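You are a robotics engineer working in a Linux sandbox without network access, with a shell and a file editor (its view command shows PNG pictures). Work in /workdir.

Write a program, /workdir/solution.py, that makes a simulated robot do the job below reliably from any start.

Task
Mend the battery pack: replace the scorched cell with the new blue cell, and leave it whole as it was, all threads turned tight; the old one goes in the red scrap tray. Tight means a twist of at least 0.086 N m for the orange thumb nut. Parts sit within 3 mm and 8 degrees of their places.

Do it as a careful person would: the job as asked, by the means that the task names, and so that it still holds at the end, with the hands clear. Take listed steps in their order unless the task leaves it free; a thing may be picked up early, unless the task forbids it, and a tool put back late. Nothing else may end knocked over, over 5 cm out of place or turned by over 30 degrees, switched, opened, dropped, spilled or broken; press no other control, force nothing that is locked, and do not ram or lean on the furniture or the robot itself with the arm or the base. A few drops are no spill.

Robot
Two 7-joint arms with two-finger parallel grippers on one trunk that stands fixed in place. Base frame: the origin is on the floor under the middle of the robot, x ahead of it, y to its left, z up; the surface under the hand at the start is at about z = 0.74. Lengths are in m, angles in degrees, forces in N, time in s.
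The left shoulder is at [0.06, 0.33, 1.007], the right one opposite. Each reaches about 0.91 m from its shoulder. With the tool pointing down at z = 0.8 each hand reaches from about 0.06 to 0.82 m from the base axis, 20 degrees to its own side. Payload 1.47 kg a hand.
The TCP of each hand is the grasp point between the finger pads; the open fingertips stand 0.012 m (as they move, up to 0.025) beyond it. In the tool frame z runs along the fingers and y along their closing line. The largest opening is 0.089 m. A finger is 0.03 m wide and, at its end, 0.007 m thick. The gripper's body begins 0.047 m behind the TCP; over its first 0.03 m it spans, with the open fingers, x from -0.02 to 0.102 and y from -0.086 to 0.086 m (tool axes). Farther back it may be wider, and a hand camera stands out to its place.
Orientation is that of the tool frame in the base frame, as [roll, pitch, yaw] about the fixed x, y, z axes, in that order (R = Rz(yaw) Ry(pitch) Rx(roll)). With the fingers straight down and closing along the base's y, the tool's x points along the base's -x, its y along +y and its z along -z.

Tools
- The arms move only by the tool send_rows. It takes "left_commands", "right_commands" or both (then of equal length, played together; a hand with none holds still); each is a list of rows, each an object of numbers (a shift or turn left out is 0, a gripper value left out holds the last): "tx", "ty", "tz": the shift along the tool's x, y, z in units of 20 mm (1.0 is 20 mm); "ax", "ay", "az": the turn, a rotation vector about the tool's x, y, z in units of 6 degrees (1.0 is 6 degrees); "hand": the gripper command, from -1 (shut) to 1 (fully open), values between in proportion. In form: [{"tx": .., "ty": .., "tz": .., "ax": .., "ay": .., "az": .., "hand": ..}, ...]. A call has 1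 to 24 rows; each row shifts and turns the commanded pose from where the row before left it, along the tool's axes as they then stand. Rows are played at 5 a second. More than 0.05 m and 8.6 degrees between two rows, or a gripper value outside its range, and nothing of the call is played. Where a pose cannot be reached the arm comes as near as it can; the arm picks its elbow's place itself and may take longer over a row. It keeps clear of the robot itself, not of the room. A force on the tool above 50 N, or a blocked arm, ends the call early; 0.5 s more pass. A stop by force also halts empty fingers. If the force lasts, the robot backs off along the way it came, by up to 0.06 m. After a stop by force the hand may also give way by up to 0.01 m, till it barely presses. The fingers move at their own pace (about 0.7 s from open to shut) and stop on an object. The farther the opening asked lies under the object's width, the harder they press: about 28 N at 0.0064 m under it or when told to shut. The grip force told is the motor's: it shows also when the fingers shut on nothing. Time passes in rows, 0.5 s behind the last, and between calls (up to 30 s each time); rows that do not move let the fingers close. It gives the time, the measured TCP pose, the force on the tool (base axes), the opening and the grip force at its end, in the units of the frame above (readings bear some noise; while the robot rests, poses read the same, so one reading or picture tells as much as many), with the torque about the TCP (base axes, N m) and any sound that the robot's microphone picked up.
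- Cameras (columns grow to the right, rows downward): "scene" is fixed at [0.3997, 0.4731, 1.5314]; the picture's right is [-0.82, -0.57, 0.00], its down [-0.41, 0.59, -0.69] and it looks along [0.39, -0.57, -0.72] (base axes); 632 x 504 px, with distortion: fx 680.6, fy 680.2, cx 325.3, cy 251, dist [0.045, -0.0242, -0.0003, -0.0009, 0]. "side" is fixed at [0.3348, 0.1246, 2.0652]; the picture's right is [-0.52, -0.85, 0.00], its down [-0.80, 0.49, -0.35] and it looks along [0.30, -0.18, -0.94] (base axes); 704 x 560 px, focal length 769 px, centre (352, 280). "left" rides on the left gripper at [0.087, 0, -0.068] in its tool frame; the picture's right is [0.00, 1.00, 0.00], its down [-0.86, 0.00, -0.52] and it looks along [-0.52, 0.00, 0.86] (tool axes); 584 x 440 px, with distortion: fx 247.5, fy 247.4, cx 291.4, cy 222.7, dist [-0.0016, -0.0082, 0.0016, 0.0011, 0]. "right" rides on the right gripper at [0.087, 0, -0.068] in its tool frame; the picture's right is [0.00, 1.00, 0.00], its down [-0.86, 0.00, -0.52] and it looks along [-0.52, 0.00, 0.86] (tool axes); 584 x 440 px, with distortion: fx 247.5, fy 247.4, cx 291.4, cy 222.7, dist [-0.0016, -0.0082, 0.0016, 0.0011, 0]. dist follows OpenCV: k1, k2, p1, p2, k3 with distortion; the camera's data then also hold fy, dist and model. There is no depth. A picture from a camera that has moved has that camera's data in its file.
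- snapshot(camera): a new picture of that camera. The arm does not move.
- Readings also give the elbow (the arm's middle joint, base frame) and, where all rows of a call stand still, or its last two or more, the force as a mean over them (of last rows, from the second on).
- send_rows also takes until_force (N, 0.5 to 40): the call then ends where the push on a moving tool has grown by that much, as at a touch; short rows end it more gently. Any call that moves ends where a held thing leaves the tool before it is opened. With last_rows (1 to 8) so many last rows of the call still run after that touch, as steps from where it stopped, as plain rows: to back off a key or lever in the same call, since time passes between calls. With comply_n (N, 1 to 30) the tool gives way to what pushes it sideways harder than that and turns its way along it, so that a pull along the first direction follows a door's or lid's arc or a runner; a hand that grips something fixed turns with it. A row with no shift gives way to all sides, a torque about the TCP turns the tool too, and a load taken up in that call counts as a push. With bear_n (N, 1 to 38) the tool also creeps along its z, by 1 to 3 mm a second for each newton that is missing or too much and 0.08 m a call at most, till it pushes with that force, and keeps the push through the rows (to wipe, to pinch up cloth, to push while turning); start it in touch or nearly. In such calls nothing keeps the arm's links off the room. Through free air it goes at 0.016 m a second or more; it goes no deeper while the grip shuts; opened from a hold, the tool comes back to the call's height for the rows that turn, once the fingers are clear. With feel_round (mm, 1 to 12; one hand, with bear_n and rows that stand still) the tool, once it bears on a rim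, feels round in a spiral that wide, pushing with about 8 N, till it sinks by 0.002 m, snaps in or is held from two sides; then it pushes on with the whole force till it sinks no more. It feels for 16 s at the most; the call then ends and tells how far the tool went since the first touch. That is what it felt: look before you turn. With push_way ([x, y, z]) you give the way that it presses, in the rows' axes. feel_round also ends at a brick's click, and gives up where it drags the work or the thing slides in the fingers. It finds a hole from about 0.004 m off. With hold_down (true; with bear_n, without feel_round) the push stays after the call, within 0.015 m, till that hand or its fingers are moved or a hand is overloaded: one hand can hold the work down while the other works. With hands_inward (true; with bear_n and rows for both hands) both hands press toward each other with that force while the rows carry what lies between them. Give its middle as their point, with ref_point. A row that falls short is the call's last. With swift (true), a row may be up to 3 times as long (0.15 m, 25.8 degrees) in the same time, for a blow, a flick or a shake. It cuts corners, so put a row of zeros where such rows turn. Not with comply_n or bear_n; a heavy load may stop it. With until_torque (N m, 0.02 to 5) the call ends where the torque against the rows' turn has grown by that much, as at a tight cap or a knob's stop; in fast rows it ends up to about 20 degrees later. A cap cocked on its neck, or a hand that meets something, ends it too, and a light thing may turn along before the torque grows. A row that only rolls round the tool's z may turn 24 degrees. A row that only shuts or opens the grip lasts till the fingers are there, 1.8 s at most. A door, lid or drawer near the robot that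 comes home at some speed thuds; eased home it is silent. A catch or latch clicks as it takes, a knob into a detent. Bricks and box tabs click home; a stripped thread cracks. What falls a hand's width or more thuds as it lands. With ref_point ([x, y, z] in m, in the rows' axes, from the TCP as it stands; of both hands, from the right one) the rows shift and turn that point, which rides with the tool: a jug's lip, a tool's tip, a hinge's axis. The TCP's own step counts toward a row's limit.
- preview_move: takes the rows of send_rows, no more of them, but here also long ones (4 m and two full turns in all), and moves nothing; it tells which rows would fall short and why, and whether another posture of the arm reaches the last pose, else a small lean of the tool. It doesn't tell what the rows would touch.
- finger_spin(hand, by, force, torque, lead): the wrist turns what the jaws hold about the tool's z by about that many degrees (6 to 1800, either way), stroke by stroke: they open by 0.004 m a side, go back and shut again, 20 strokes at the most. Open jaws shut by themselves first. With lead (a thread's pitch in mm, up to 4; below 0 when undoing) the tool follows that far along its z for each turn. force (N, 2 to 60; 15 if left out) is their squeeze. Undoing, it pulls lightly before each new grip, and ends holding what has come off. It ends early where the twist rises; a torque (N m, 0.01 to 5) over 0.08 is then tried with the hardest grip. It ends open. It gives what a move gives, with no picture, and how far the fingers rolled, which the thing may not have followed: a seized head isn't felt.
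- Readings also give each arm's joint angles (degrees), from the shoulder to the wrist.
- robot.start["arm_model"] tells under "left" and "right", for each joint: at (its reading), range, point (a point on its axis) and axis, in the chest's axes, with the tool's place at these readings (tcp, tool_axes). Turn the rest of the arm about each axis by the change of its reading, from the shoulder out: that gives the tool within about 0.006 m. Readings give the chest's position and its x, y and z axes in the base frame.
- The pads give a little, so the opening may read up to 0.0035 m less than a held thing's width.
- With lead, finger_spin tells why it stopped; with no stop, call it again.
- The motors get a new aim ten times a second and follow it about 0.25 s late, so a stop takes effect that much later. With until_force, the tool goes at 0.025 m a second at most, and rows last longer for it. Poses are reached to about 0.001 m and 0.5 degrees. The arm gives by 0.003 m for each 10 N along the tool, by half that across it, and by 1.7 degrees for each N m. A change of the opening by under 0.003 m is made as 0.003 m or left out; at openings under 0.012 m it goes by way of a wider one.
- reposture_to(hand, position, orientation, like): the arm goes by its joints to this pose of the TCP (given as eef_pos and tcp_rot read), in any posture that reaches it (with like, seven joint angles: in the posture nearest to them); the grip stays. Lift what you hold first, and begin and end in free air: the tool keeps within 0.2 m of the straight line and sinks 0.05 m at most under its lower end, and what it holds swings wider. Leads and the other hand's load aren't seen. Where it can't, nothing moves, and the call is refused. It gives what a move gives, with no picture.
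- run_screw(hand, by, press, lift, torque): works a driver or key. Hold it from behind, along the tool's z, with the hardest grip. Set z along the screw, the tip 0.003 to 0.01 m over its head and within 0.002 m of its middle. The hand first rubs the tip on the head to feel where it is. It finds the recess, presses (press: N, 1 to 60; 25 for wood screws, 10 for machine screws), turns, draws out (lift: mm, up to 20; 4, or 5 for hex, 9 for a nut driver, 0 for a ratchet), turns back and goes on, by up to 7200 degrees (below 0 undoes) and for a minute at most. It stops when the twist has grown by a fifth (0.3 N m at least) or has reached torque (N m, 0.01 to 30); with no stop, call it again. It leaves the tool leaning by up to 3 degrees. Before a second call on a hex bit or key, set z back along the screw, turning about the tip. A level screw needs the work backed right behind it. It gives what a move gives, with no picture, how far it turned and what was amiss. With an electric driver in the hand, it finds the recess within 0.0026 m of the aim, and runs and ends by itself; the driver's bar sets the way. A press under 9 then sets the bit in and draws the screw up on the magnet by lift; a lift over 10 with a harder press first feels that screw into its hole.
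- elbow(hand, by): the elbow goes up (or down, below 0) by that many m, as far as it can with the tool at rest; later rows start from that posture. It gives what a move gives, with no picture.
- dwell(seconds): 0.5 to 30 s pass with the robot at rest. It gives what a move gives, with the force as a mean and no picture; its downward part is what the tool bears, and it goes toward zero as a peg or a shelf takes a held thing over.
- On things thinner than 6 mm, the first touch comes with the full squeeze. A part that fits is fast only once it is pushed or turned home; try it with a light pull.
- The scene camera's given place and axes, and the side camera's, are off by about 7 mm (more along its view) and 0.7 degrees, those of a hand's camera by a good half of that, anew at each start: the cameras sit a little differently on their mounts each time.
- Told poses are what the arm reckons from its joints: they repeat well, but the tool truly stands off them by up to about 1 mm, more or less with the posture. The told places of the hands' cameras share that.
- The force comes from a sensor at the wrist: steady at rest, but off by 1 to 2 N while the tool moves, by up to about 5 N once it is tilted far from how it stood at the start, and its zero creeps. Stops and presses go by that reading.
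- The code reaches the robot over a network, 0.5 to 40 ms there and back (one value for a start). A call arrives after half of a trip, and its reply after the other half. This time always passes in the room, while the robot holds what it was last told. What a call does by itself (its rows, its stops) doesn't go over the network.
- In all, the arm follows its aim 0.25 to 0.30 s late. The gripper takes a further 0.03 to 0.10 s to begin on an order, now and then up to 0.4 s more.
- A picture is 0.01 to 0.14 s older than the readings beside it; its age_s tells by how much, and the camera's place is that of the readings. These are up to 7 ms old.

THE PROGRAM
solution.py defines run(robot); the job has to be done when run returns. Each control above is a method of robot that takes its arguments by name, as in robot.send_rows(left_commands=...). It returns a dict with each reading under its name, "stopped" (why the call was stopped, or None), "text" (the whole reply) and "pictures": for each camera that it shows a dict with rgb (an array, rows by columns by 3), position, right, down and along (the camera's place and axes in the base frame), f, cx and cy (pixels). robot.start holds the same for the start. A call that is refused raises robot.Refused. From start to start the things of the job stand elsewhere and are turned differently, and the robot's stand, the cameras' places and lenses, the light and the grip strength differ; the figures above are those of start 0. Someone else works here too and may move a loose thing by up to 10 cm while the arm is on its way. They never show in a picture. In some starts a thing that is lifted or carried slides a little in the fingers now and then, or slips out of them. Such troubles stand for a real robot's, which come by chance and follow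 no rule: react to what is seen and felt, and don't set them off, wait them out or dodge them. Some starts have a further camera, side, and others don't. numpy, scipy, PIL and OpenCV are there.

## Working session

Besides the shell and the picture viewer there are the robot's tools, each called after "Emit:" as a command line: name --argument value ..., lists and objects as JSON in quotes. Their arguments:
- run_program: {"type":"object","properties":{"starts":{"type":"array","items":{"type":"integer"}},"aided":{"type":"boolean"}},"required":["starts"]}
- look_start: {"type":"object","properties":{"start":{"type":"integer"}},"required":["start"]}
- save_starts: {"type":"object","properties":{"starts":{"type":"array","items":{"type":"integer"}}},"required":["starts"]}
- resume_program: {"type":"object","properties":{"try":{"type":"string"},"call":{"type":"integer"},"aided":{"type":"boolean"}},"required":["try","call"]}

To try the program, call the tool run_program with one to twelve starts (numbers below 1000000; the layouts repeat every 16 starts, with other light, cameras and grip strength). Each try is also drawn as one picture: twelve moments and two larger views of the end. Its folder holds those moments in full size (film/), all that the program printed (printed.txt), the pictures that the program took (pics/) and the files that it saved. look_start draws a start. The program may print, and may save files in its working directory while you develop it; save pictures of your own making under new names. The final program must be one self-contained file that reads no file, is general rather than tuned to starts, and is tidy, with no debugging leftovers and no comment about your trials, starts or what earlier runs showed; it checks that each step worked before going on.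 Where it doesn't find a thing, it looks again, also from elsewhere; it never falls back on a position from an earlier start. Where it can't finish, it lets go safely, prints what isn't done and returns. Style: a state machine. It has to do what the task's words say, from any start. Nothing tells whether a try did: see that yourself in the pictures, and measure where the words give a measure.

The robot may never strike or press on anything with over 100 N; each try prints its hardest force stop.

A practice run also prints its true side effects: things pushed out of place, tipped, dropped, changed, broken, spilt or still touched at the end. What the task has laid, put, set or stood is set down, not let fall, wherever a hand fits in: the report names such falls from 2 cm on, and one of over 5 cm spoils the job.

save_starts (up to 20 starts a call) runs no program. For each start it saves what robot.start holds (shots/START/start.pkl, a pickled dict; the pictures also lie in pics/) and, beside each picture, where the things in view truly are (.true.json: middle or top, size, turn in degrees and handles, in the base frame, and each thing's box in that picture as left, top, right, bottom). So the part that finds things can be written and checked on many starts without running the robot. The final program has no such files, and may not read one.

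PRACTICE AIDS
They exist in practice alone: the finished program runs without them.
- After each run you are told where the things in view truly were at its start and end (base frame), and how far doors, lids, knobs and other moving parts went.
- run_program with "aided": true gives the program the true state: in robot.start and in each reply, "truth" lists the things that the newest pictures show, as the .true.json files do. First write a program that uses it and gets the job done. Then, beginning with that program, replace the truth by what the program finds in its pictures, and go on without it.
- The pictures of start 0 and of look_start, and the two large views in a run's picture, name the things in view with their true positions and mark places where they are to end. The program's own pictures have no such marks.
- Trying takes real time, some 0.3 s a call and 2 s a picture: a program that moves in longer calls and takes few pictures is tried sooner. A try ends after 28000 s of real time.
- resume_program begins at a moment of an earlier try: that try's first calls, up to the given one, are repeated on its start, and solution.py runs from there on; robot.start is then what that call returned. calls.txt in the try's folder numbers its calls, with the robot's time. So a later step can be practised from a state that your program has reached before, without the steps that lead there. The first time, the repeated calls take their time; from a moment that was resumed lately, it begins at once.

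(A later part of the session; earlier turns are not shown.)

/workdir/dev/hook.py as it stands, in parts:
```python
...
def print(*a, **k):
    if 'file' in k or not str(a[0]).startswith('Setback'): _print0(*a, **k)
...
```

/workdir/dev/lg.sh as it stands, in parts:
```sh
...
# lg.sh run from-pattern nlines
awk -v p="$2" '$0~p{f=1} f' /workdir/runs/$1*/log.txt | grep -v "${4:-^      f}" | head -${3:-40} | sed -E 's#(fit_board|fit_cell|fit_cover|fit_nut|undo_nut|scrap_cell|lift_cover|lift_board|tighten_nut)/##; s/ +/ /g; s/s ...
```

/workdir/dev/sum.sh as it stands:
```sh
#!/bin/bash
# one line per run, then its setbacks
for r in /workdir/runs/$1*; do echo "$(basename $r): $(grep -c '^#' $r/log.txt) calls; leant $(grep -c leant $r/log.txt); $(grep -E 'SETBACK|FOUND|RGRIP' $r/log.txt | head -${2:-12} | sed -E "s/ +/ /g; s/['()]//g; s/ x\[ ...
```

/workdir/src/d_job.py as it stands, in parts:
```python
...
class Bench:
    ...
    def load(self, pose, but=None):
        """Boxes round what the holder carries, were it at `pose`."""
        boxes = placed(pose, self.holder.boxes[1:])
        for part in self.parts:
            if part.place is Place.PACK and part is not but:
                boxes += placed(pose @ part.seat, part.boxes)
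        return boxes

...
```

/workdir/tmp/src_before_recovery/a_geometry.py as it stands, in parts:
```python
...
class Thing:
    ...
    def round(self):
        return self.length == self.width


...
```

Emit:
run_program --starts '[52,53,54,55,56,57,58,59,60,61,62,63]' --aided true

```text
start 52: the program ran to its end; ended at 936 s after 648 calls; force stops 0; side effects: none; picture: runs/036_start52/film.png
truly, at the start (base frame, m): cell holder middle [0.631, 0.134, 0.795], turned -102.0 degrees; blue cell middle [0.484, 0.253, 0.772], turned -30.0 degrees; pack cover middle [0.631, 0.134, 0.796], turned -102.0 degrees; orange thumb nut middle [0.646, 0.2, 0.846], turned -102.0 degrees; orange thumb nut middle [0.617, 0.069, 0.846], turned -102.0 degrees; red scrap tray top [0.615, -0.041, 0.744], turned -86.0 degrees; red scrap tray middle [0.615, -0.041, 0.752], turned -86.0 degrees; orange workshop t-shirt middle [0.609, -0.388, 0.776], its own corners (two of the hem, then the upper outer ends) [[0.614, -0.308, 0.742], [0.632, -0.384, 0.741], [0.511, -0.405, 0.741], [0.682, -0.328, 0.743]], the middle of its top edge [0.557, -0.479, 0.742], 17% lying open
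truly, at the end (base frame, m): cell holder middle [0.629, 0.133, 0.795], turned -102.0 degrees; blue cell middle [0.624, 0.111, 0.788], turned 153.0 degrees; pack cover middle [0.629, 0.134, 0.796], turned -102.0 degrees; orange thumb nut middle [0.643, 0.199, 0.846], turned -107.0 degrees; orange thumb nut middle [0.615, 0.068, 0.846], turned -177.0 degrees; scorched cell middle [0.615, -0.041, 0.776], turned -150.0 degrees; red scrap tray top [0.615, -0.041, 0.744], turned -86.0 degrees; orange workshop t-shirt middle [0.609, -0.388, 0.776], its own corners (two of the hem, then the upper outer ends) [[0.614, -0.308, 0.742], [0.632, -0.384, 0.741], [0.511, -0.405, 0.741], [0.682, -0.328, 0.743]], the middle of its top edge [0.557, -0.479, 0.742], 17% lying open; pack parts tray middle [0.598, 0.363, 0.748], turned -102.0 degrees
The pack is mended and the scorched cell is in the scrap tray.
calls [648, 90]

start 53: the program ran to its end; ended at 1212 s after 789 calls; force stops 0; side effects: none; picture: runs/036_start53/film.png
truly, at the start (base frame, m): cell holder middle [0.655, 0.03, 0.795], turned -76.0 degrees; blue cell middle [0.659, 0.298, 0.776], turned 66.0 degrees; pack cover middle [0.655, 0.03, 0.796], turned -76.0 degrees; orange thumb nut middle [0.638, 0.095, 0.846], turned -76.0 degrees; orange thumb nut middle [0.671, -0.035, 0.846], turned -76.0 degrees; red scrap tray top [0.699, -0.167, 0.744], turned -95.0 degrees; pack parts tray middle [0.704, 0.26, 0.748], turned -90.0 degrees; red scrap tray middle [0.699, -0.167, 0.752], turned -95.0 degrees
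truly, at the end (base frame, m): cell holder middle [0.656, 0.029, 0.795], turned -74.0 degrees; blue cell middle [0.663, 0.007, 0.788], turned 132.0 degrees; pack cover middle [0.657, 0.03, 0.796], turned -74.0 degrees; orange thumb nut middle [0.637, 0.094, 0.846], turned -148.0 degrees; orange thumb nut middle [0.675, -0.035, 0.846], turned 172.0 degrees; scorched cell middle [0.699, -0.166, 0.776], turned -30.0 degrees; red scrap tray top [0.699, -0.167, 0.744], turned -95.0 degrees
The pack is mended and the scorched cell is in the scrap tray.
calls [789, 140]

start 54: the program ran to its end; ended at 976 s after 647 calls; force stops 0; side effects: none; picture: runs/036_start54/film.png
truly, at the start (base frame, m): cell holder middle [0.571, -0.032, 0.795], turned -128.0 degrees; blue cell middle [0.675, 0.17, 0.776], turned 161.0 degrees; pack cover middle [0.571, -0.032, 0.796], turned -128.0 degrees; orange thumb nut middle [0.612, 0.021, 0.846], turned -128.0 degrees; orange thumb nut middle [0.529, -0.084, 0.846], turned -128.0 degrees; red scrap tray top [0.677, -0.228, 0.744], turned -111.0 degrees
truly, at the end (base frame, m): cell holder middle [0.57, -0.033, 0.795], turned -129.0 degrees; blue cell middle [0.556, -0.051, 0.788], turned -52.0 degrees; pack cover middle [0.571, -0.033, 0.796], turned -129.0 degrees; orange thumb nut middle [0.612, 0.02, 0.846], turned 169.0 degrees; orange thumb nut middle [0.528, -0.085, 0.846], turned 87.0 degrees; scorched cell middle [0.677, -0.227, 0.776], turned -30.0 degrees; red scrap tray top [0.677, -0.228, 0.744], turned -111.0 degrees
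The pack is mended and the scorched cell is in the scrap tray.
calls [647, 90]

start 55: the program ran to its end; ended at 977 s after 646 calls; force stops 0; side effects: none; picture: runs/036_start55/film.png
truly, at the start (base frame, m): cell holder middle [0.516, -0.059, 0.795], turned -91.0 degrees; blue cell middle [0.568, 0.15, 0.776], turned 28.0 degrees; pack cover middle [0.516, -0.059, 0.796], turned -91.0 degrees; orange thumb nut middle [0.517, 0.008, 0.846], turned -91.0 degrees; orange thumb nut middle [0.515, -0.126, 0.846], turned -91.0 degrees; red scrap tray top [0.62, -0.245, 0.744], turned -113.0 degrees; red scrap tray middle [0.62, -0.245, 0.752], turned -113.0 degrees; orange workshop t-shirt middle [0.609, -0.539, 0.776], its own corners (two of the hem, then the upper outer ends) [[0.613, -0.458, 0.742], [0.632, -0.534, 0.741], [0.511, -0.555, 0.741], [0.682, -0.478, 0.743]], the middle of its top edge [0.557, -0.629, 0.742], 17% lying open; pack parts tray middle [0.609, 0.222, 0.748], turned -90.0 degrees
truly, at the end (base frame, m): cell holder middle [0.515, -0.063, 0.795], turned -91.0 degrees; blue cell middle [0.514, -0.086, 0.788], turned -103.0 degrees; pack cover middle [0.515, -0.063, 0.796], turned -92.0 degrees; orange thumb nut middle [0.516, 0.004, 0.846], turned -166.0 degrees; orange thumb nut middle [0.513, -0.13, 0.846], turned 152.0 degrees; scorched cell middle [0.62, -0.244, 0.776], turned -38.0 degrees; red scrap tray top [0.62, -0.245, 0.744], turned -113.0 degrees; pack parts tray middle [0.609, 0.222, 0.748], turned -90.0 degrees; red scrap tray middle [0.62, -0.245, 0.752], turned -113.0 degrees; orange workshop t-shirt middle [0.609, -0.539, 0.776], its own corners (two of the hem, then the upper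 outer ends) [[0.613, -0.458, 0.742], [0.632, -0.534, 0.741], [0.511, -0.555, 0.741], [0.682, -0.478, 0.743]], the middle of its top edge [0.557, -0.629, 0.742], 17% lying open; yellow plug middle [0.427, 0.634, 0.746], turned -90.0 degrees
The pack is mended and the scorched cell is in the scrap tray.
calls [646, 90]

start 56: the program ran to its end; ended at 937 s after 639 calls; force stops 0; side effects: none; picture: runs/036_start56/film.png
truly, at the start (base frame, m): cell holder middle [0.577, 0.087, 0.795], turned -99.0 degrees; blue cell middle [0.574, 0.304, 0.776], turned -140.0 degrees; pack cover middle [0.577, 0.087, 0.796], turned -99.0 degrees; orange thumb nut middle [0.587, 0.153, 0.846], turned -99.0 degrees; orange thumb nut middle [0.567, 0.021, 0.846], turned -99.0 degrees; red scrap tray top [0.603, -0.098, 0.744], turned 139.0 degrees; red scrap tray middle [0.603, -0.098, 0.752], turned 139.0 degrees; pack parts tray middle [0.606, 0.319, 0.748], turned -93.0 degrees; orange workshop t-shirt middle [0.609, -0.439, 0.776], its own corners (two of the hem, then the upper outer ends) [[0.613, -0.358, 0.742], [0.632, -0.434, 0.741], [0.511, -0.455, 0.741], [0.682, -0.378, 0.743]], the middle of its top edge [0.557, -0.529, 0.742], 17% lying open
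truly, at the end (base frame, m): cell holder middle [0.575, 0.088, 0.795], turned -99.0 degrees; blue cell middle [0.571, 0.065, 0.788], turned 74.0 degrees; pack cover middle [0.575, 0.088, 0.796], turned -99.0 degrees; orange thumb nut middle [0.585, 0.154, 0.846], turned -172.0 degrees; orange thumb nut middle [0.564, 0.021, 0.846], turned -175.0 degrees; scorched cell middle [0.602, -0.097, 0.776], turned -30.0 degrees; red scrap tray top [0.603, -0.098, 0.744], turned 139.0 degrees; orange workshop t-shirt middle [0.609, -0.439, 0.776], its own corners (two of the hem, then the upper outer ends) [[0.613, -0.358, 0.742], [0.632, -0.434, 0.741], [0.511, -0.455, 0.741], [0.682, -0.378, 0.743]], the middle of its top edge [0.557, -0.529, 0.742], 17% lying open; pack parts tray middle [0.606, 0.319, 0.748], turned -93.0 degrees
The pack is mended and the scorched cell is in the scrap tray.
calls [639, 90]

start 57: the program ran to its end; ended at 1392 s after 885 calls; force stops 0; side effects: none; picture: runs/036_start57/film.png
truly, at the start (base frame, m): cell holder middle [0.581, -0.067, 0.795], turned -100.0 degrees; blue cell middle [0.622, 0.064, 0.776], turned -71.0 degrees; pack cover middle [0.581, -0.067, 0.796], turned -100.0 degrees; orange thumb nut middle [0.592, -0.001, 0.846], turned -100.0 degrees; orange thumb nut middle [0.569, -0.133, 0.846], turned -100.0 degrees; red scrap tray top [0.694, -0.251, 0.744], turned -85.0 degrees; pack parts tray middle [0.654, 0.16, 0.748], turned -90.0 degrees; red scrap tray middle [0.694, -0.251, 0.752], turned -85.0 degrees
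truly, at the end (base frame, m): cell holder middle [0.562, -0.061, 0.795], turned -117.0 degrees; blue cell middle [0.582, -0.02, 0.788], turned -117.0 degrees; blue cell middle [0.572, -0.04, 0.788], turned -117.0 degrees; blue cell middle [0.552, -0.081, 0.788], turned -27.0 degrees; contact board middle [0.562, -0.06, 0.826], turned -117.0 degrees; pack cover middle [0.561, -0.06, 0.796], turned -117.0 degrees; orange thumb nut middle [0.592, -0.001, 0.846], turned 13.0 degrees; orange thumb nut middle [0.532, -0.12, 0.846], turned 119.0 degrees; scorched cell middle [0.693, -0.25, 0.776], turned -30.0 degrees; red scrap tray top [0.694, -0.251, 0.744], turned -85.0 degrees; yellow patch lead middle [0.37, 0.608, 0.742]; yellow plug middle [0.476, 0.584, 0.746], turned -90.0 degrees
The pack is mended and the scorched cell is in the scrap tray.
calls [885, 152]

start 58: the program ran to its end; ended at 922 s after 635 calls; force stops 0; side effects: none; picture: runs/036_start58/film.png
truly, at the start (base frame, m): cell holder middle [0.514, -0.122, 0.795], turned -94.0 degrees; blue cell middle [0.627, 0.068, 0.776], turned 31.0 degrees; pack cover middle [0.514, -0.122, 0.796], turned -94.0 degrees; orange thumb nut middle [0.518, -0.055, 0.846], turned -94.0 degrees; orange thumb nut middle [0.51, -0.189, 0.846], turned -94.0 degrees; red scrap tray top [0.644, -0.296, 0.744], turned -71.0 degrees; red scrap tray middle [0.644, -0.296, 0.752], turned -71.0 degrees; pack parts tray middle [0.604, 0.167, 0.748], turned -90.0 degrees; orange workshop t-shirt middle [0.609, -0.588, 0.776], its own corners (two of the hem, then the upper outer ends) [[0.614, -0.508, 0.742], [0.632, -0.584, 0.741], [0.511, -0.605, 0.741], [0.682, -0.528, 0.743]],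 the middle of its top edge [0.557, -0.679, 0.742], 17% lying open
truly, at the end (base frame, m): cell holder middle [0.515, -0.124, 0.795], turned -95.0 degrees; blue cell middle [0.515, -0.124, 0.788], turned -95.0 degrees; blue cell middle [0.513, -0.146, 0.788], turned 46.0 degrees; blue cell middle [0.511, -0.169, 0.788], turned -95.0 degrees; pack cover middle [0.516, -0.124, 0.796], turned -95.0 degrees; orange thumb nut middle [0.521, -0.057, 0.846], turned 158.0 degrees; orange thumb nut middle [0.509, -0.191, 0.846], turned 147.0 degrees; scorched cell middle [0.644, -0.296, 0.776], turned -30.0 degrees; red scrap tray top [0.644, -0.296, 0.744], turned -71.0 degrees; red scrap tray middle [0.644, -0.296, 0.752], turned -71.0 degrees; pack parts tray middle [0.604, 0.167, 0.748], turned -90.0 degrees
The pack is mended and the scorched cell is in the scrap tray.
calls [635, 90]

start 59: the program ran to its end; ended at 964 s after 663 calls; force stops 0; side effects: none; picture: runs/036_start59/film.png
truly, at the start (base frame, m): cell holder middle [0.642, 0.032, 0.795], turned -82.0 degrees; blue cell middle [0.678, 0.343, 0.776], turned -102.0 degrees; pack cover middle [0.642, 0.032, 0.796], turned -82.0 degrees; orange thumb nut middle [0.632, 0.098, 0.846], turned -82.0 degrees; orange thumb nut middle [0.652, -0.035, 0.846], turned -82.0 degrees; red scrap tray top [0.736, -0.142, 0.744], turned -97.0 degrees
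truly, at the end (base frame, m): cell holder middle [0.642, 0.032, 0.795], turned -82.0 degrees; blue cell middle [0.645, 0.009, 0.788], turned -62.0 degrees; pack cover middle [0.643, 0.032, 0.796], turned -82.0 degrees; orange thumb nut middle [0.633, 0.098, 0.846], turned -146.0 degrees; orange thumb nut middle [0.651, -0.035, 0.846], turned 137.0 degrees; scorched cell middle [0.719, -0.139, 0.776], turned -150.0 degrees; red scrap tray top [0.736, -0.142, 0.744], turned -97.0 degrees
The pack is mended and the scorched cell is in the scrap tray.
calls [663, 90]

start 60: the program ran to its end; ended at 918 s after 644 calls; force stops 0; side effects: none; picture: runs/036_start60/film.png
truly, at the start (base frame, m): cell holder middle [0.576, -0.088, 0.795], turned -93.0 degrees; blue cell middle [0.501, 0.074, 0.776], turned -37.0 degrees; pack cover middle [0.576, -0.088, 0.796], turned -93.0 degrees; orange thumb nut middle [0.579, -0.021, 0.846], turned -93.0 degrees; orange thumb nut middle [0.573, -0.155, 0.846], turned -93.0 degrees; red scrap tray top [0.649, -0.269, 0.744], turned -93.0 degrees; pack parts tray middle [0.602, 0.146, 0.748], turned -89.0 degrees
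truly, at the end (base frame, m): cell holder middle [0.574, -0.089, 0.795], turned -95.0 degrees; blue cell middle [0.572, -0.112, 0.788], turned -42.0 degrees; pack cover middle [0.574, -0.09, 0.796], turned -95.0 degrees; orange thumb nut middle [0.579, -0.023, 0.846], turned 88.0 degrees; orange thumb nut middle [0.568, -0.156, 0.846], turned 73.0 degrees; scorched cell middle [0.649, -0.268, 0.776], turned -29.0 degrees; red scrap tray top [0.649, -0.269, 0.744], turned -93.0 degrees
The pack is mended and the scorched cell is in the scrap tray.
calls [644, 90]

start 61: the program ran to its end; ended at 944 s after 650 calls; force stops 0; side effects: none; picture: runs/036_start61/film.png
truly, at the start (base frame, m): cell holder middle [0.543, 0.06, 0.795], turned -116.0 degrees; blue cell middle [0.499, 0.368, 0.776], turned 131.0 degrees; pack cover middle [0.543, 0.06, 0.796], turned -116.0 degrees; orange thumb nut middle [0.572, 0.12, 0.846], turned -116.0 degrees; orange thumb nut middle [0.514, -0.001, 0.846], turned -116.0 degrees; red scrap tray top [0.631, -0.138, 0.744], turned -73.0 degrees; pack parts tray middle [0.605, 0.324, 0.748], turned -86.0 degrees; red scrap tray middle [0.631, -0.138, 0.752], turned -73.0 degrees
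truly, at the end (base frame, m): cell holder middle [0.544, 0.057, 0.795], turned -117.0 degrees; blue cell middle [0.533, 0.036, 0.788], turned -49.0 degrees; pack cover middle [0.544, 0.057, 0.796], turned -117.0 degrees; orange thumb nut middle [0.574, 0.116, 0.846], turned 165.0 degrees; orange thumb nut middle [0.513, -0.003, 0.846], turned 93.0 degrees; scorched cell middle [0.629, -0.137, 0.776], turned -30.0 degrees; red scrap tray top [0.631, -0.138, 0.744], turned -73.0 degrees; orange workshop t-shirt middle [0.609, -0.439, 0.776], its own corners (two of the hem, then the upper outer ends) [[0.613, -0.358, 0.742], [0.632, -0.434, 0.741], [0.511, -0.455, 0.741], [0.682, -0.378, 0.743]], the middle of its top edge [0.557, -0.529, 0.742], 17% lying open; pack parts tray middle [0.605, 0.324, 0.748], turned -86.0 degrees
The pack is mended and the scorched cell is in the scrap tray.
calls [650, 90]

start 62: the program ran to its end; ended at 1018 s after 676 calls; force stops 0; side effects: none; picture: runs/036_start62/film.png
truly, at the start (base frame, m): cell holder middle [0.612, -0.008, 0.795], turned -57.0 degrees; blue cell middle [0.633, 0.187, 0.776], turned 177.0 degrees; pack cover middle [0.612, -0.008, 0.796], turned -57.0 degrees; orange thumb nut middle [0.575, 0.048, 0.846], turned -57.0 degrees; orange thumb nut middle [0.649, -0.064, 0.846], turned -57.0 degrees; red scrap tray top [0.649, -0.192, 0.744], turned -98.0 degrees; pack parts tray middle [0.648, 0.277, 0.748], turned -84.0 degrees; red scrap tray middle [0.649, -0.192, 0.752], turned -98.0 degrees
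truly, at the end (base frame, m): cell holder middle [0.614, -0.014, 0.795], turned -60.0 degrees; blue cell middle [0.626, -0.034, 0.788], turned -115.0 degrees; pack cover middle [0.615, -0.014, 0.796], turned -60.0 degrees; orange thumb nut middle [0.581, 0.044, 0.846], turned 108.0 degrees; orange thumb nut middle [0.648, -0.072, 0.846], turned 154.0 degrees; scorched cell middle [0.649, -0.191, 0.776], turned -30.0 degrees; red scrap tray top [0.649, -0.192, 0.744], turned -98.0 degrees
The pack is mended and the scorched cell is in the scrap tray.
calls [676, 100]

start 63: the program ran to its end; ended at 522 s after 331 calls; force stops 0; side effects: none; picture: runs/036_start63/film.png
truly, at the start (base frame, m): cell holder middle [0.573, -0.066, 0.795], turned -75.0 degrees; blue cell middle [0.669, 0.06, 0.776], turned -38.0 degrees; pack cover middle [0.573, -0.066, 0.796], turned -75.0 degrees; orange thumb nut middle [0.555, -0.001, 0.846], turned -75.0 degrees; orange thumb nut middle [0.591, -0.13, 0.846], turned -75.0 degrees; red scrap tray top [0.711, -0.279, 0.744], turned 58.0 degrees; pack parts tray middle [0.704, 0.16, 0.748], turned -90.0 degrees; red scrap tray middle [0.711, -0.279, 0.752], turned 58.0 degrees
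truly, at the end (base frame, m): cell holder middle [0.573, -0.066, 0.795], turned -75.0 degrees; blue cell middle [0.669, 0.06, 0.776], turned -38.0 degrees; pack cover middle [0.573, -0.066, 0.796], turned -75.0 degrees; orange thumb nut middle [0.555, -0.001, 0.846], turned -75.0 degrees; orange thumb nut middle [0.591, -0.13, 0.846], turned -75.0 degrees; red scrap tray top [0.711, -0.279, 0.744], turned 58.0 degrees
Not done: calibrating the hand cameras; taking the thumb nuts off; lifting the cover off; lifting the contact board off; finding the scorched cell; putting the scorched cell in the scrap tray; fitting the new cell; refitting the contact board; refitting the cover; putting the thumb nuts back on; tightening the thumb nuts; checking the mended pack.
calls [331, 154]
```

```bash
cd /workdir; dev/sum.sh 036 14 | cut -c1-900; grep -v "^#" runs/036_start63/log.txt | head -50 | cut -c1-200
```

```text
036_start52: 648 calls; leant 0; 
036_start53: 789 calls; leant 0; !! the cover slipped out of the fingers; FOUND cover PACK, err [-0.77 -0.08 -0.22] tilt 0 true tilt 0,;!! the cover doesnt go onto its seat;
036_start54: 647 calls; leant 0; 
036_start55: 646 calls; leant 0; 
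036_start56: 639 calls; leant 0; 
036_start57: 885 calls; leant 0; !! the cover slipped out of the fingers; FOUND cover ASKEW, err [-0.43 0.12 0.53] tilt 90 true tilt 90,; RGRIP cover left p -30 heading 16;!! the cover slipped out of the fingers; FOUND cover ASKEW, err [ 0.11 0.55 -0.03] tilt 180 true tilt 180,; RGRIP cover right p -30 heading -17; FOUND cover ASKEW, err [-0.01 0.21 -0.04] tilt 90 true tilt 90,; RGRIP cover left p 60 heading -90;!! the thumb nut isnt standing where it was; FOUND thumb nut ASKEW, err [-0.02 0.46 -0.01] tilt 90 true tilt 90,; RGRIP thumb nut right p 0 heading 160; FOUND thumb nut ASKEW, err [ 0.06 0.38 -0.01] tilt 90 true tilt 90,; RGRIP thumb nut right p 60 heading 121;
036_start58: 635 calls; leant 0; 
036_start59: 663 calls; leant 0; 
036_start60: 644 calls; leant 0; 
036_start61: 650 calls; leant 0; 
036_start62: 676 calls; leant 0; !! the contact board slipped out of the fingers; FOUND contact board TABLE, err [-0.61 -0.2 0.06] tilt 0 true tilt 0,;
036_start63: 331 calls; leant 0; !! the views of the pack dont agree;!! the views of the pack dont agree;!! the views of the pack dont agree;!! the views of the pack dont agree;!! the views of the pack dont agree;!! the views of the pack dont agree;!! the views of the pack dont agree;!! the views of the pack dont agree;!! the views of the pack dont agree;!! the views of the pack dont agree;!! the views of the pack dont agree;!! the views of the pack dont agree;!! the views of the pack dont agree;!! the views of the pack dont agree;
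   fit cell holder 1 sup 0.74 vis 0.22 [ 737.4 -564.4  740.3] yaw -97.3 TRUE-ERR [ 164.39 -498.43    0.82] yaw -22.3 tilt 0
   fit cell holder 1 sup 0.94 vis 0.52 [577.2 -69.6 739.2] yaw -75.0 TRUE-ERR [ 4.17 -3.59 -0.35] yaw -0.0 tilt 0
   fit cell holder 1 sup 0.79 vis 0.58 [ 952.3 -215.4  741. ] yaw -88.3 TRUE-ERR [ 379.29 -149.44    1.5 ] yaw -13.3 tilt 0
   fit cell holder 1 sup 0.24 vis 0.50 [ 710.1 -558.3  740. ] yaw -97.9 TRUE-ERR [ 137.1  -492.31    0.47] yaw -22.9 tilt 0
   fit cell holder 1 sup 0.77 vis 0.57 [ 939.3 -219.2  739.7] yaw -88.5 TRUE-ERR [ 366.35 -153.22    0.22] yaw -13.5 tilt 0
      f sup 0.34 vis 0.50 [11.06 17.87  0.06] [-0.   -0.    0.18] mount [ 98.87  -1.48 -88.13]
      f sup 0.37 vis 0.51 [-0.22  4.04  0.01] [-0.   -0.    0.22] mount [104.04  -3.34 -91.37]
   fit cell holder 1 sup 0.71 vis 0.52 [ 930.7 -205.8  740.5] yaw -88.4 TRUE-ERR [ 357.65 -139.77    1.01] yaw -13.4 tilt 0
   fit cell holder 1 sup 0.00 vis 0.67 [ 939.3 -255.2  740. ] yaw 0.0 TRUE-ERR [ 366.35 -189.22    0.5 ] yaw 75.0 tilt 0
   fit cell holder 1 sup 0.07 vis 0.32 [ 936.7 -219.3  740. ] yaw -85.5 TRUE-ERR [ 363.71 -153.27    0.49] yaw -10.5 tilt 0
   fit cell holder 1 sup 0.02 vis 0.56 [ 938.6 -251.2  740. ] yaw 11.2 TRUE-ERR [ 365.61 -185.24    0.49] yaw 86.2 tilt 0
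   fit cell holder 1 sup 0.43 vis 0.56 [ 925.3 -214.1  739.8] yaw -88.6 TRUE-ERR [ 352.33 -148.11    0.28] yaw -13.6 tilt 0
   fit cell holder 1 sup 0.00 vis 0.60 [ 939.3 -249.2  740. ] yaw 0.0 TRUE-ERR [ 366.35 -183.22    0.5 ] yaw 75.0 tilt 0
   fit cell holder 1 sup 0.68 vis 0.40 [ 944.8 -215.2  740. ] yaw -88.5 TRUE-ERR [ 371.77 -149.16    0.5 ] yaw -13.5 tilt 0
   fit cell holder 1 sup 0.54 vis 0.53 [ 932.8 -190.6  739.6] yaw -88.1 TRUE-ERR [ 359.77 -124.62    0.12] yaw -13.1 tilt 0
   fit cell holder 1 sup 0.00 vis 0.00 [ 939.3 -219.2  740. ] yaw -88.5 TRUE-ERR [ 366.35 -153.22    0.5 ] yaw -13.5 tilt 0
   fit cell holder 1 sup 0.05 vis 0.24 [ 938.5 -216.2  740. ] yaw -88.5 TRUE-ERR [ 365.46 -150.23    0.46] yaw -13.5 tilt 0
   fit cell holder 1 sup 0.75 vis 0.58 [ 953.5 -215.2  741. ] yaw -88.1 TRUE-ERR [ 380.49 -149.25    1.5 ] yaw -13.1 tilt 0
!!!! SETBACK the views of the pack don't agree
      f sup 0.25 vis 0.57 [ -0.48 -12.98  -0.02] [-0.   -0.    0.29] mount [ 74.28 -11.95 -69.85]
      f sup 0.33 vis 0.42 [-0.15 -1.09 -0.  ] [-0.  -0.   0.1] mount [ 73.88 -13.38 -69.21]
   fit cell holder 1 sup 0.13 vis 0.53 [ 960.6 -209.1  739.9] yaw -86.8 TRUE-ERR [ 387.57 -143.1     0.42] yaw -11.8 tilt 0
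   fit cell holder 1 sup 0.00 vis 0.66 [ 939.5 -255.2  740. ] yaw 0.0 TRUE-ERR [ 366.49 -189.25    0.5 ] yaw 75.0 tilt 0
   fit cell holder 1 sup 0.84 vis 0.27 [ 962.6 -205.5  739.9] yaw -88.3 TRUE-ERR [ 389.61 -139.51    0.44] yaw -13.3 tilt 0
!!!! SETBACK the views of the pack don't agree
      f sup 0.23 vis 0.61 [  2.6  -26.64   0.06] [-0.  0. -0.] mount [ 75.48 -10.75 -70.68]
      f sup 0.26 vis 0.44 [-0.06 -0.5   0.  ] [-0.    0.    0.05] mount [ 76.36 -11.63 -69.9 ]
   fit cell holder 1 sup 0.32 vis 0.53 [ 971.6 -194.2  728.3] yaw -88.8 TRUE-ERR [ 398.57 -128.16  -11.16] yaw -13.8 tilt 0
   fit cell holder 1 sup 0.00 vis 0.65 [ 938.6 -255.5  740. ] yaw 0.0 TRUE-ERR [ 365.61 -189.51    0.5 ] yaw 75.0 tilt 0
   fit cell holder 1 sup 0.84 vis 0.29 [ 962.4 -206.5  739.9] yaw -88.3 TRUE-ERR [ 389.38 -140.54    0.39] yaw -13.3 tilt 0
!!!! SETBACK the views of the pack don't agree
      f sup 0.23 vis 0.61 [  4.92 -24.91  -0.08] [-0.    0.   -0.02] mount [ 76.56  -8.38 -67.86]
      f sup 0.28 vis 0.45 [-1.19 -0.95 -0.  ] [-0.   -0.    0.04] mount [ 75.35 -11.57 -69.38]
   fit cell holder 1 sup 0.29 vis 0.52 [ 972.8 -194.3  727.9] yaw -88.5 TRUE-ERR [ 399.8  -128.29  -11.56] yaw -13.5 tilt 0
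   fit cell holder 1 sup 0.00 vis 0.66 [ 938.4 -254.5  740. ] yaw 0.0 TRUE-ERR [ 365.38 -188.54    0.5 ] yaw 75.0 tilt 0
   fit cell holder 1 sup 0.86 vis 0.28 [ 962.6 -204.2  739.8] yaw -88.3 TRUE-ERR [ 389.63 -138.2     0.26] yaw -13.3 tilt 0
!!!! SETBACK the views of the pack don't agree
      f sup 0.27 vis 0.62 [  2.72 -27.46  -0.01] [-0.    0.   -0.01] mount [ 76.4   -8.93 -69.83]
      f sup 0.29 vis 0.44 [-0.83  0.18  0.  ] [-0.    0.   -0.02] mount [ 77.5  -11.34 -70.5 ]
   fit cell holder 1 sup 0.27 vis 0.53 [ 973.  -194.   728.1] yaw -88.4 TRUE-ERR [ 400.02 -128.01  -11.41] yaw -13.4 tilt 0
   fit cell holder 1 sup 0.00 vis 0.65 [ 938.6 -256.2  740. ] yaw 0.0 TRUE-ERR [ 365.63 -190.2     0.5 ] yaw 75.0 tilt 0
   fit cell holder 1 sup 0.84 vis 0.28 [ 963.5 -206.3  739.9] yaw -88.3 TRUE-ERR [ 390.45 -140.33    0.44] yaw -13.3 tilt 0
!!!! SETBACK the views of the pack don't agree
      f sup 0.23 vis 0.62 [  6.03 -25.85   0.01] [ 0.    0.   -0.08] mount [ 76.8   -8.78 -67.03]
      f sup 0.28 vis 0.46 [-1.71 -0.17 -0.  ] [-0.    0.    0.08] mount [ 76.15 -10.83 -69.78]
   fit cell holder 1 sup 0.27 vis 0.53 [ 972.6 -194.1  729. ] yaw -88.3 TRUE-ERR [ 399.64 -128.06  -10.49] yaw -13.3 tilt 0
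   fit cell holder 1 sup 0.00 vis 0.66 [ 939.5 -256.3  740. ] yaw 0.0 TRUE-ERR [ 366.45 -190.33    0.5 ] yaw 75.0 tilt 0
   fit cell holder 1 sup 0.86 vis 0.28 [ 962.8 -206.2  740. ] yaw -88.3 TRUE-ERR [ 389.8  -140.15    0.46] yaw -13.3 tilt 0
!!!! SETBACK the views of the pack don't agree
      f sup 0.25 vis 0.61 [  2.69 -25.42   0.04] [-0.  -0.  -0.1] mount [ 75.32 -10.64 -72.01]
```

View /workdir/runs/036_start63/film.png

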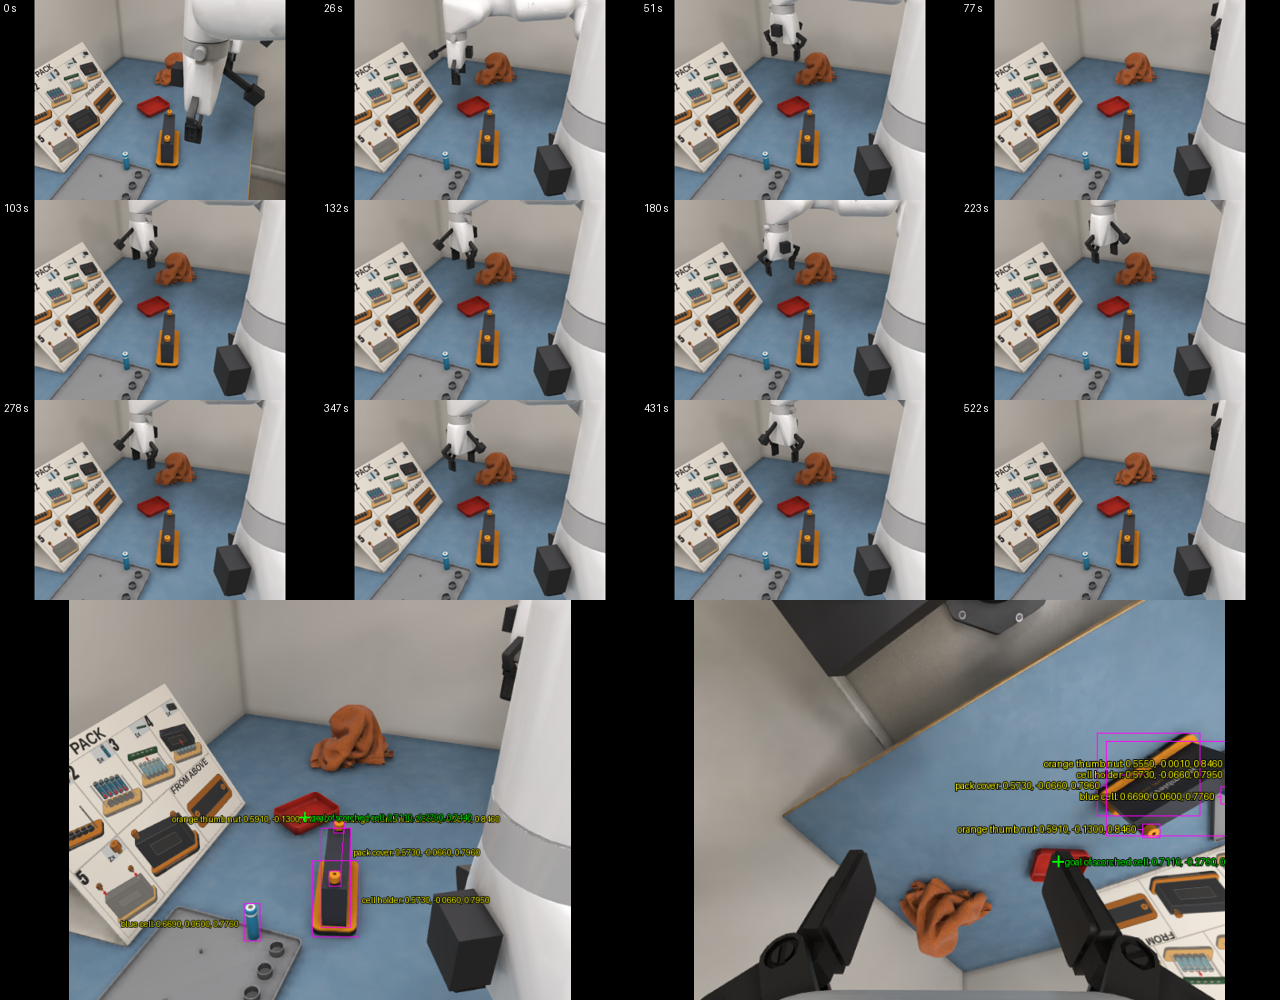

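```bash
cd /workdir && n=$(grep -n "doesn't go onto" runs/036_start53/log.txt | head -1 | cut -d: -f1); sed -n "$((n-175)),$((n+45))p" runs/036_start53/log.txt | grep -v "SNAP\|  f sup\|travel\|fit cell" | sed -E 's/ q=.*//; s/\{.*\}//; s/stopped in row/stop/; s/\(.* hand\).*//' | cut -c1-200 | head -90
```

```text
   seated contact board (array([ 0.49,  0.31, -0.46]), 'TRUE-ERR [-0.71  0.66 -0.47] yaw 0.1 tilt 0')
#368 t571 l fit_cover/refit/install/take_to/take/reach_for/fingers n1 [0.5814, 0.0104, 0.919] [-180.0, 0.0, -74.7]  F[0.0, 0.3, -0.1] Mz0.0 w0.0621 g0.1  
   fit cover 1 sup 0.97 vis 0.93 [480.1 224.  740. ] yaw -155.0 TRUE-ERR [-0.9   0.01 -0.04] yaw -0.0 tilt 0
   fit cover 2 sup 0.94 vis 1.00 [480.5 224.1 739.9] yaw -155.0 TRUE-ERR [-0.47  0.1  -0.06] yaw 0.0 tilt 0
#374 t578 l fit_cover/refit/install/take_to/take/reach_for/descend/move n2 [0.4805, 0.2239, 0.8524] [-179.7, 0.2, -155.1] err [-0.03 -0.2   0.45] F[-0.3, 0.2, -0.1] Mz0.01 w0.0621 g0.0  
#375 t581 l fit_cover/refit/install/take_to/take/reach_for/descend/feel n11 [0.481, 0.2241, 0.8143] [180.0, -0.4, -155.1] err [ 0.47 -0.    0.36] F[-0.2, 0.2, 0.1] Mz0.01 w0.0621 g0.0  
#376 t583 l fit_cover/refit/install/take_to/take/grip/fingers n1 [0.4811, 0.2241, 0.8143] [180.0, -0.4, -155.1]  F[-0.1, 0.1, 0.1] Mz0.0 w0.0387 g28.1  
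#377 t585 l fit_cover/refit/install/take_to/take/lift/feel n7 [0.4808, 0.2239, 0.834] [180.0, -0.4, -155.1] err [-0.3 -0.2 -0.3] F[-0.3, 0.2, -1.0] Mz0.01 w0.0387 g27.9  
   HELD cover true-believed (tool axes) [ 0.37 -0.86 -0.56] tilt 0 yaw 0.4
   HELD cover true-believed (tool axes) [-1.22 -0.28 -0.66] tilt 1 yaw 0.4
   HELD cover true-believed (tool axes) [-0.13 -0.75  0.04] tilt 0 yaw -0.2
   HELD cover true-believed (tool axes) [-0.22  0.64  4.14] tilt 1 yaw -0.0
   HELD cover true-believed (tool axes) [-1.22 -0.46  4.04] tilt 0 yaw 0.2
   HELD cover true-believed (tool axes) [-0.23 -0.13  4.24] tilt 0 yaw -0.1
   HELD cover true-believed (tool axes) [-1.13 -0.59  4.34] tilt 0 yaw 0.1
   HELD cover true-believed (tool axes) [-0.49 -0.96  4.04] tilt 0 yaw 0.0
   HELD cover true-believed (tool axes) [-0.57  0.49  4.04] tilt 1 yaw 0.1
   HELD cover true-believed (tool axes) [-1.06 -0.51  4.14] tilt 0 yaw 0.3
   HELD cover true-believed (tool axes) [-0.19 -0.41  4.34] tilt 0 yaw -0.1
   HELD cover true-believed (tool axes) [-1.31 -0.08  4.05] tilt 1 yaw -0.0
   HELD cover true-believed (tool axes) [-0.6  -0.2   4.14] tilt 0 yaw -0.2
   HELD cover true-believed (tool axes) [0.06 0.35 4.04] tilt 0 yaw -0.1
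   HELD cover true-believed (tool axes) [-0.75  0.14  3.54] tilt 0 yaw 0.1
   HELD cover true-believed (tool axes) [-0.33 -0.01  4.14] tilt 0 yaw 0.2
   HELD cover true-believed (tool axes) [-0.98 -0.19  4.25] tilt 1 yaw -0.0
   HELD cover true-believed (tool axes) [ 0.06 -0.32  4.74] tilt 1 yaw -0.3
   HELD cover true-believed (tool axes) [-0.36  1.21  4.04] tilt 1 yaw -0.0
   HELD cover true-believed (tool axes) [-1.06 -0.66  4.14] tilt 1 yaw 0.1
   HELD cover true-believed (tool axes) [ 0.06 -0.5   3.74] tilt 0 yaw -0.4
   HELD cover true-believed (tool axes) [-1.71  0.09 10.34] tilt 0 yaw 0.1
   HELD cover true-believed (tool axes) [-0.92 -0.47 10.24] tilt 0 yaw -0.4
   HELD cover true-believed (tool axes) [-0.85  1.13 10.74] tilt 0 yaw 0.0
   HELD cover true-believed (tool axes) [-1.2  -0.04 17.54] tilt 0 yaw 0.3
   HELD cover true-believed (tool axes) [ 0.28 -0.36 17.64] tilt 0 yaw 0.1
   HELD cover true-believed (tool axes) [-1.24  0.04 16.95] tilt 1 yaw 0.1
   HELD cover true-believed (tool axes) [-0.73 -0.72 22.94] tilt 0 yaw -0.3
   HELD cover true-believed (tool axes) [-0.26  0.31 22.64] tilt 0 yaw -0.0
   HELD cover true-believed (tool axes) [-1.41 -0.21 22.04] tilt 0 yaw 0.1
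!!!! SETBACK the cover doesn't go onto its seat
   HELD cover true-believed (tool axes) [-0.98  0.28 22.44] tilt 0 yaw -0.2
   grasp cover change [-0.6   0.19 22.47] [-0.16 -0.25 -0.23] now [-0.61  0.19 96.82] TRUE-ERR [-0.42 -0.41 -0.03] yaw 0.0 tilt 0
```

```bash
cd /workdir && python - <<'E'
import pickle
T=pickle.load(open('runs/036_start57/truth.pkl','rb')); last=None
for n,t,L in T:
    for name,c,yaw,tilt in L:
        if name=='cell holder':
            cur=(tuple(c[:2]),yaw)
            if cur!=last: print(n,round(t),cur,tilt)
            last=cur
E
grep -n "SETBACK" runs/036_start57/log.txt
```

```text
4 6 ((0.581, -0.067), -100.0) 0
116 195 ((0.581, -0.066), -100.0) 0
197 320 ((0.58, -0.066), -100.0) 0
565 929 ((0.581, -0.067), -100.0) 0
731 1210 ((0.562, -0.061), -117.0) 0
811 1304 ((0.562, -0.06), -117.0) 0
872 1374 ((0.562, -0.061), -117.0) 0
472:!!!! SETBACK the cover slipped out of the fingers
518:!!!! SETBACK the cover slipped out of the fingers
863:!!!! SETBACK the thumb nut isn't standing where it was
```

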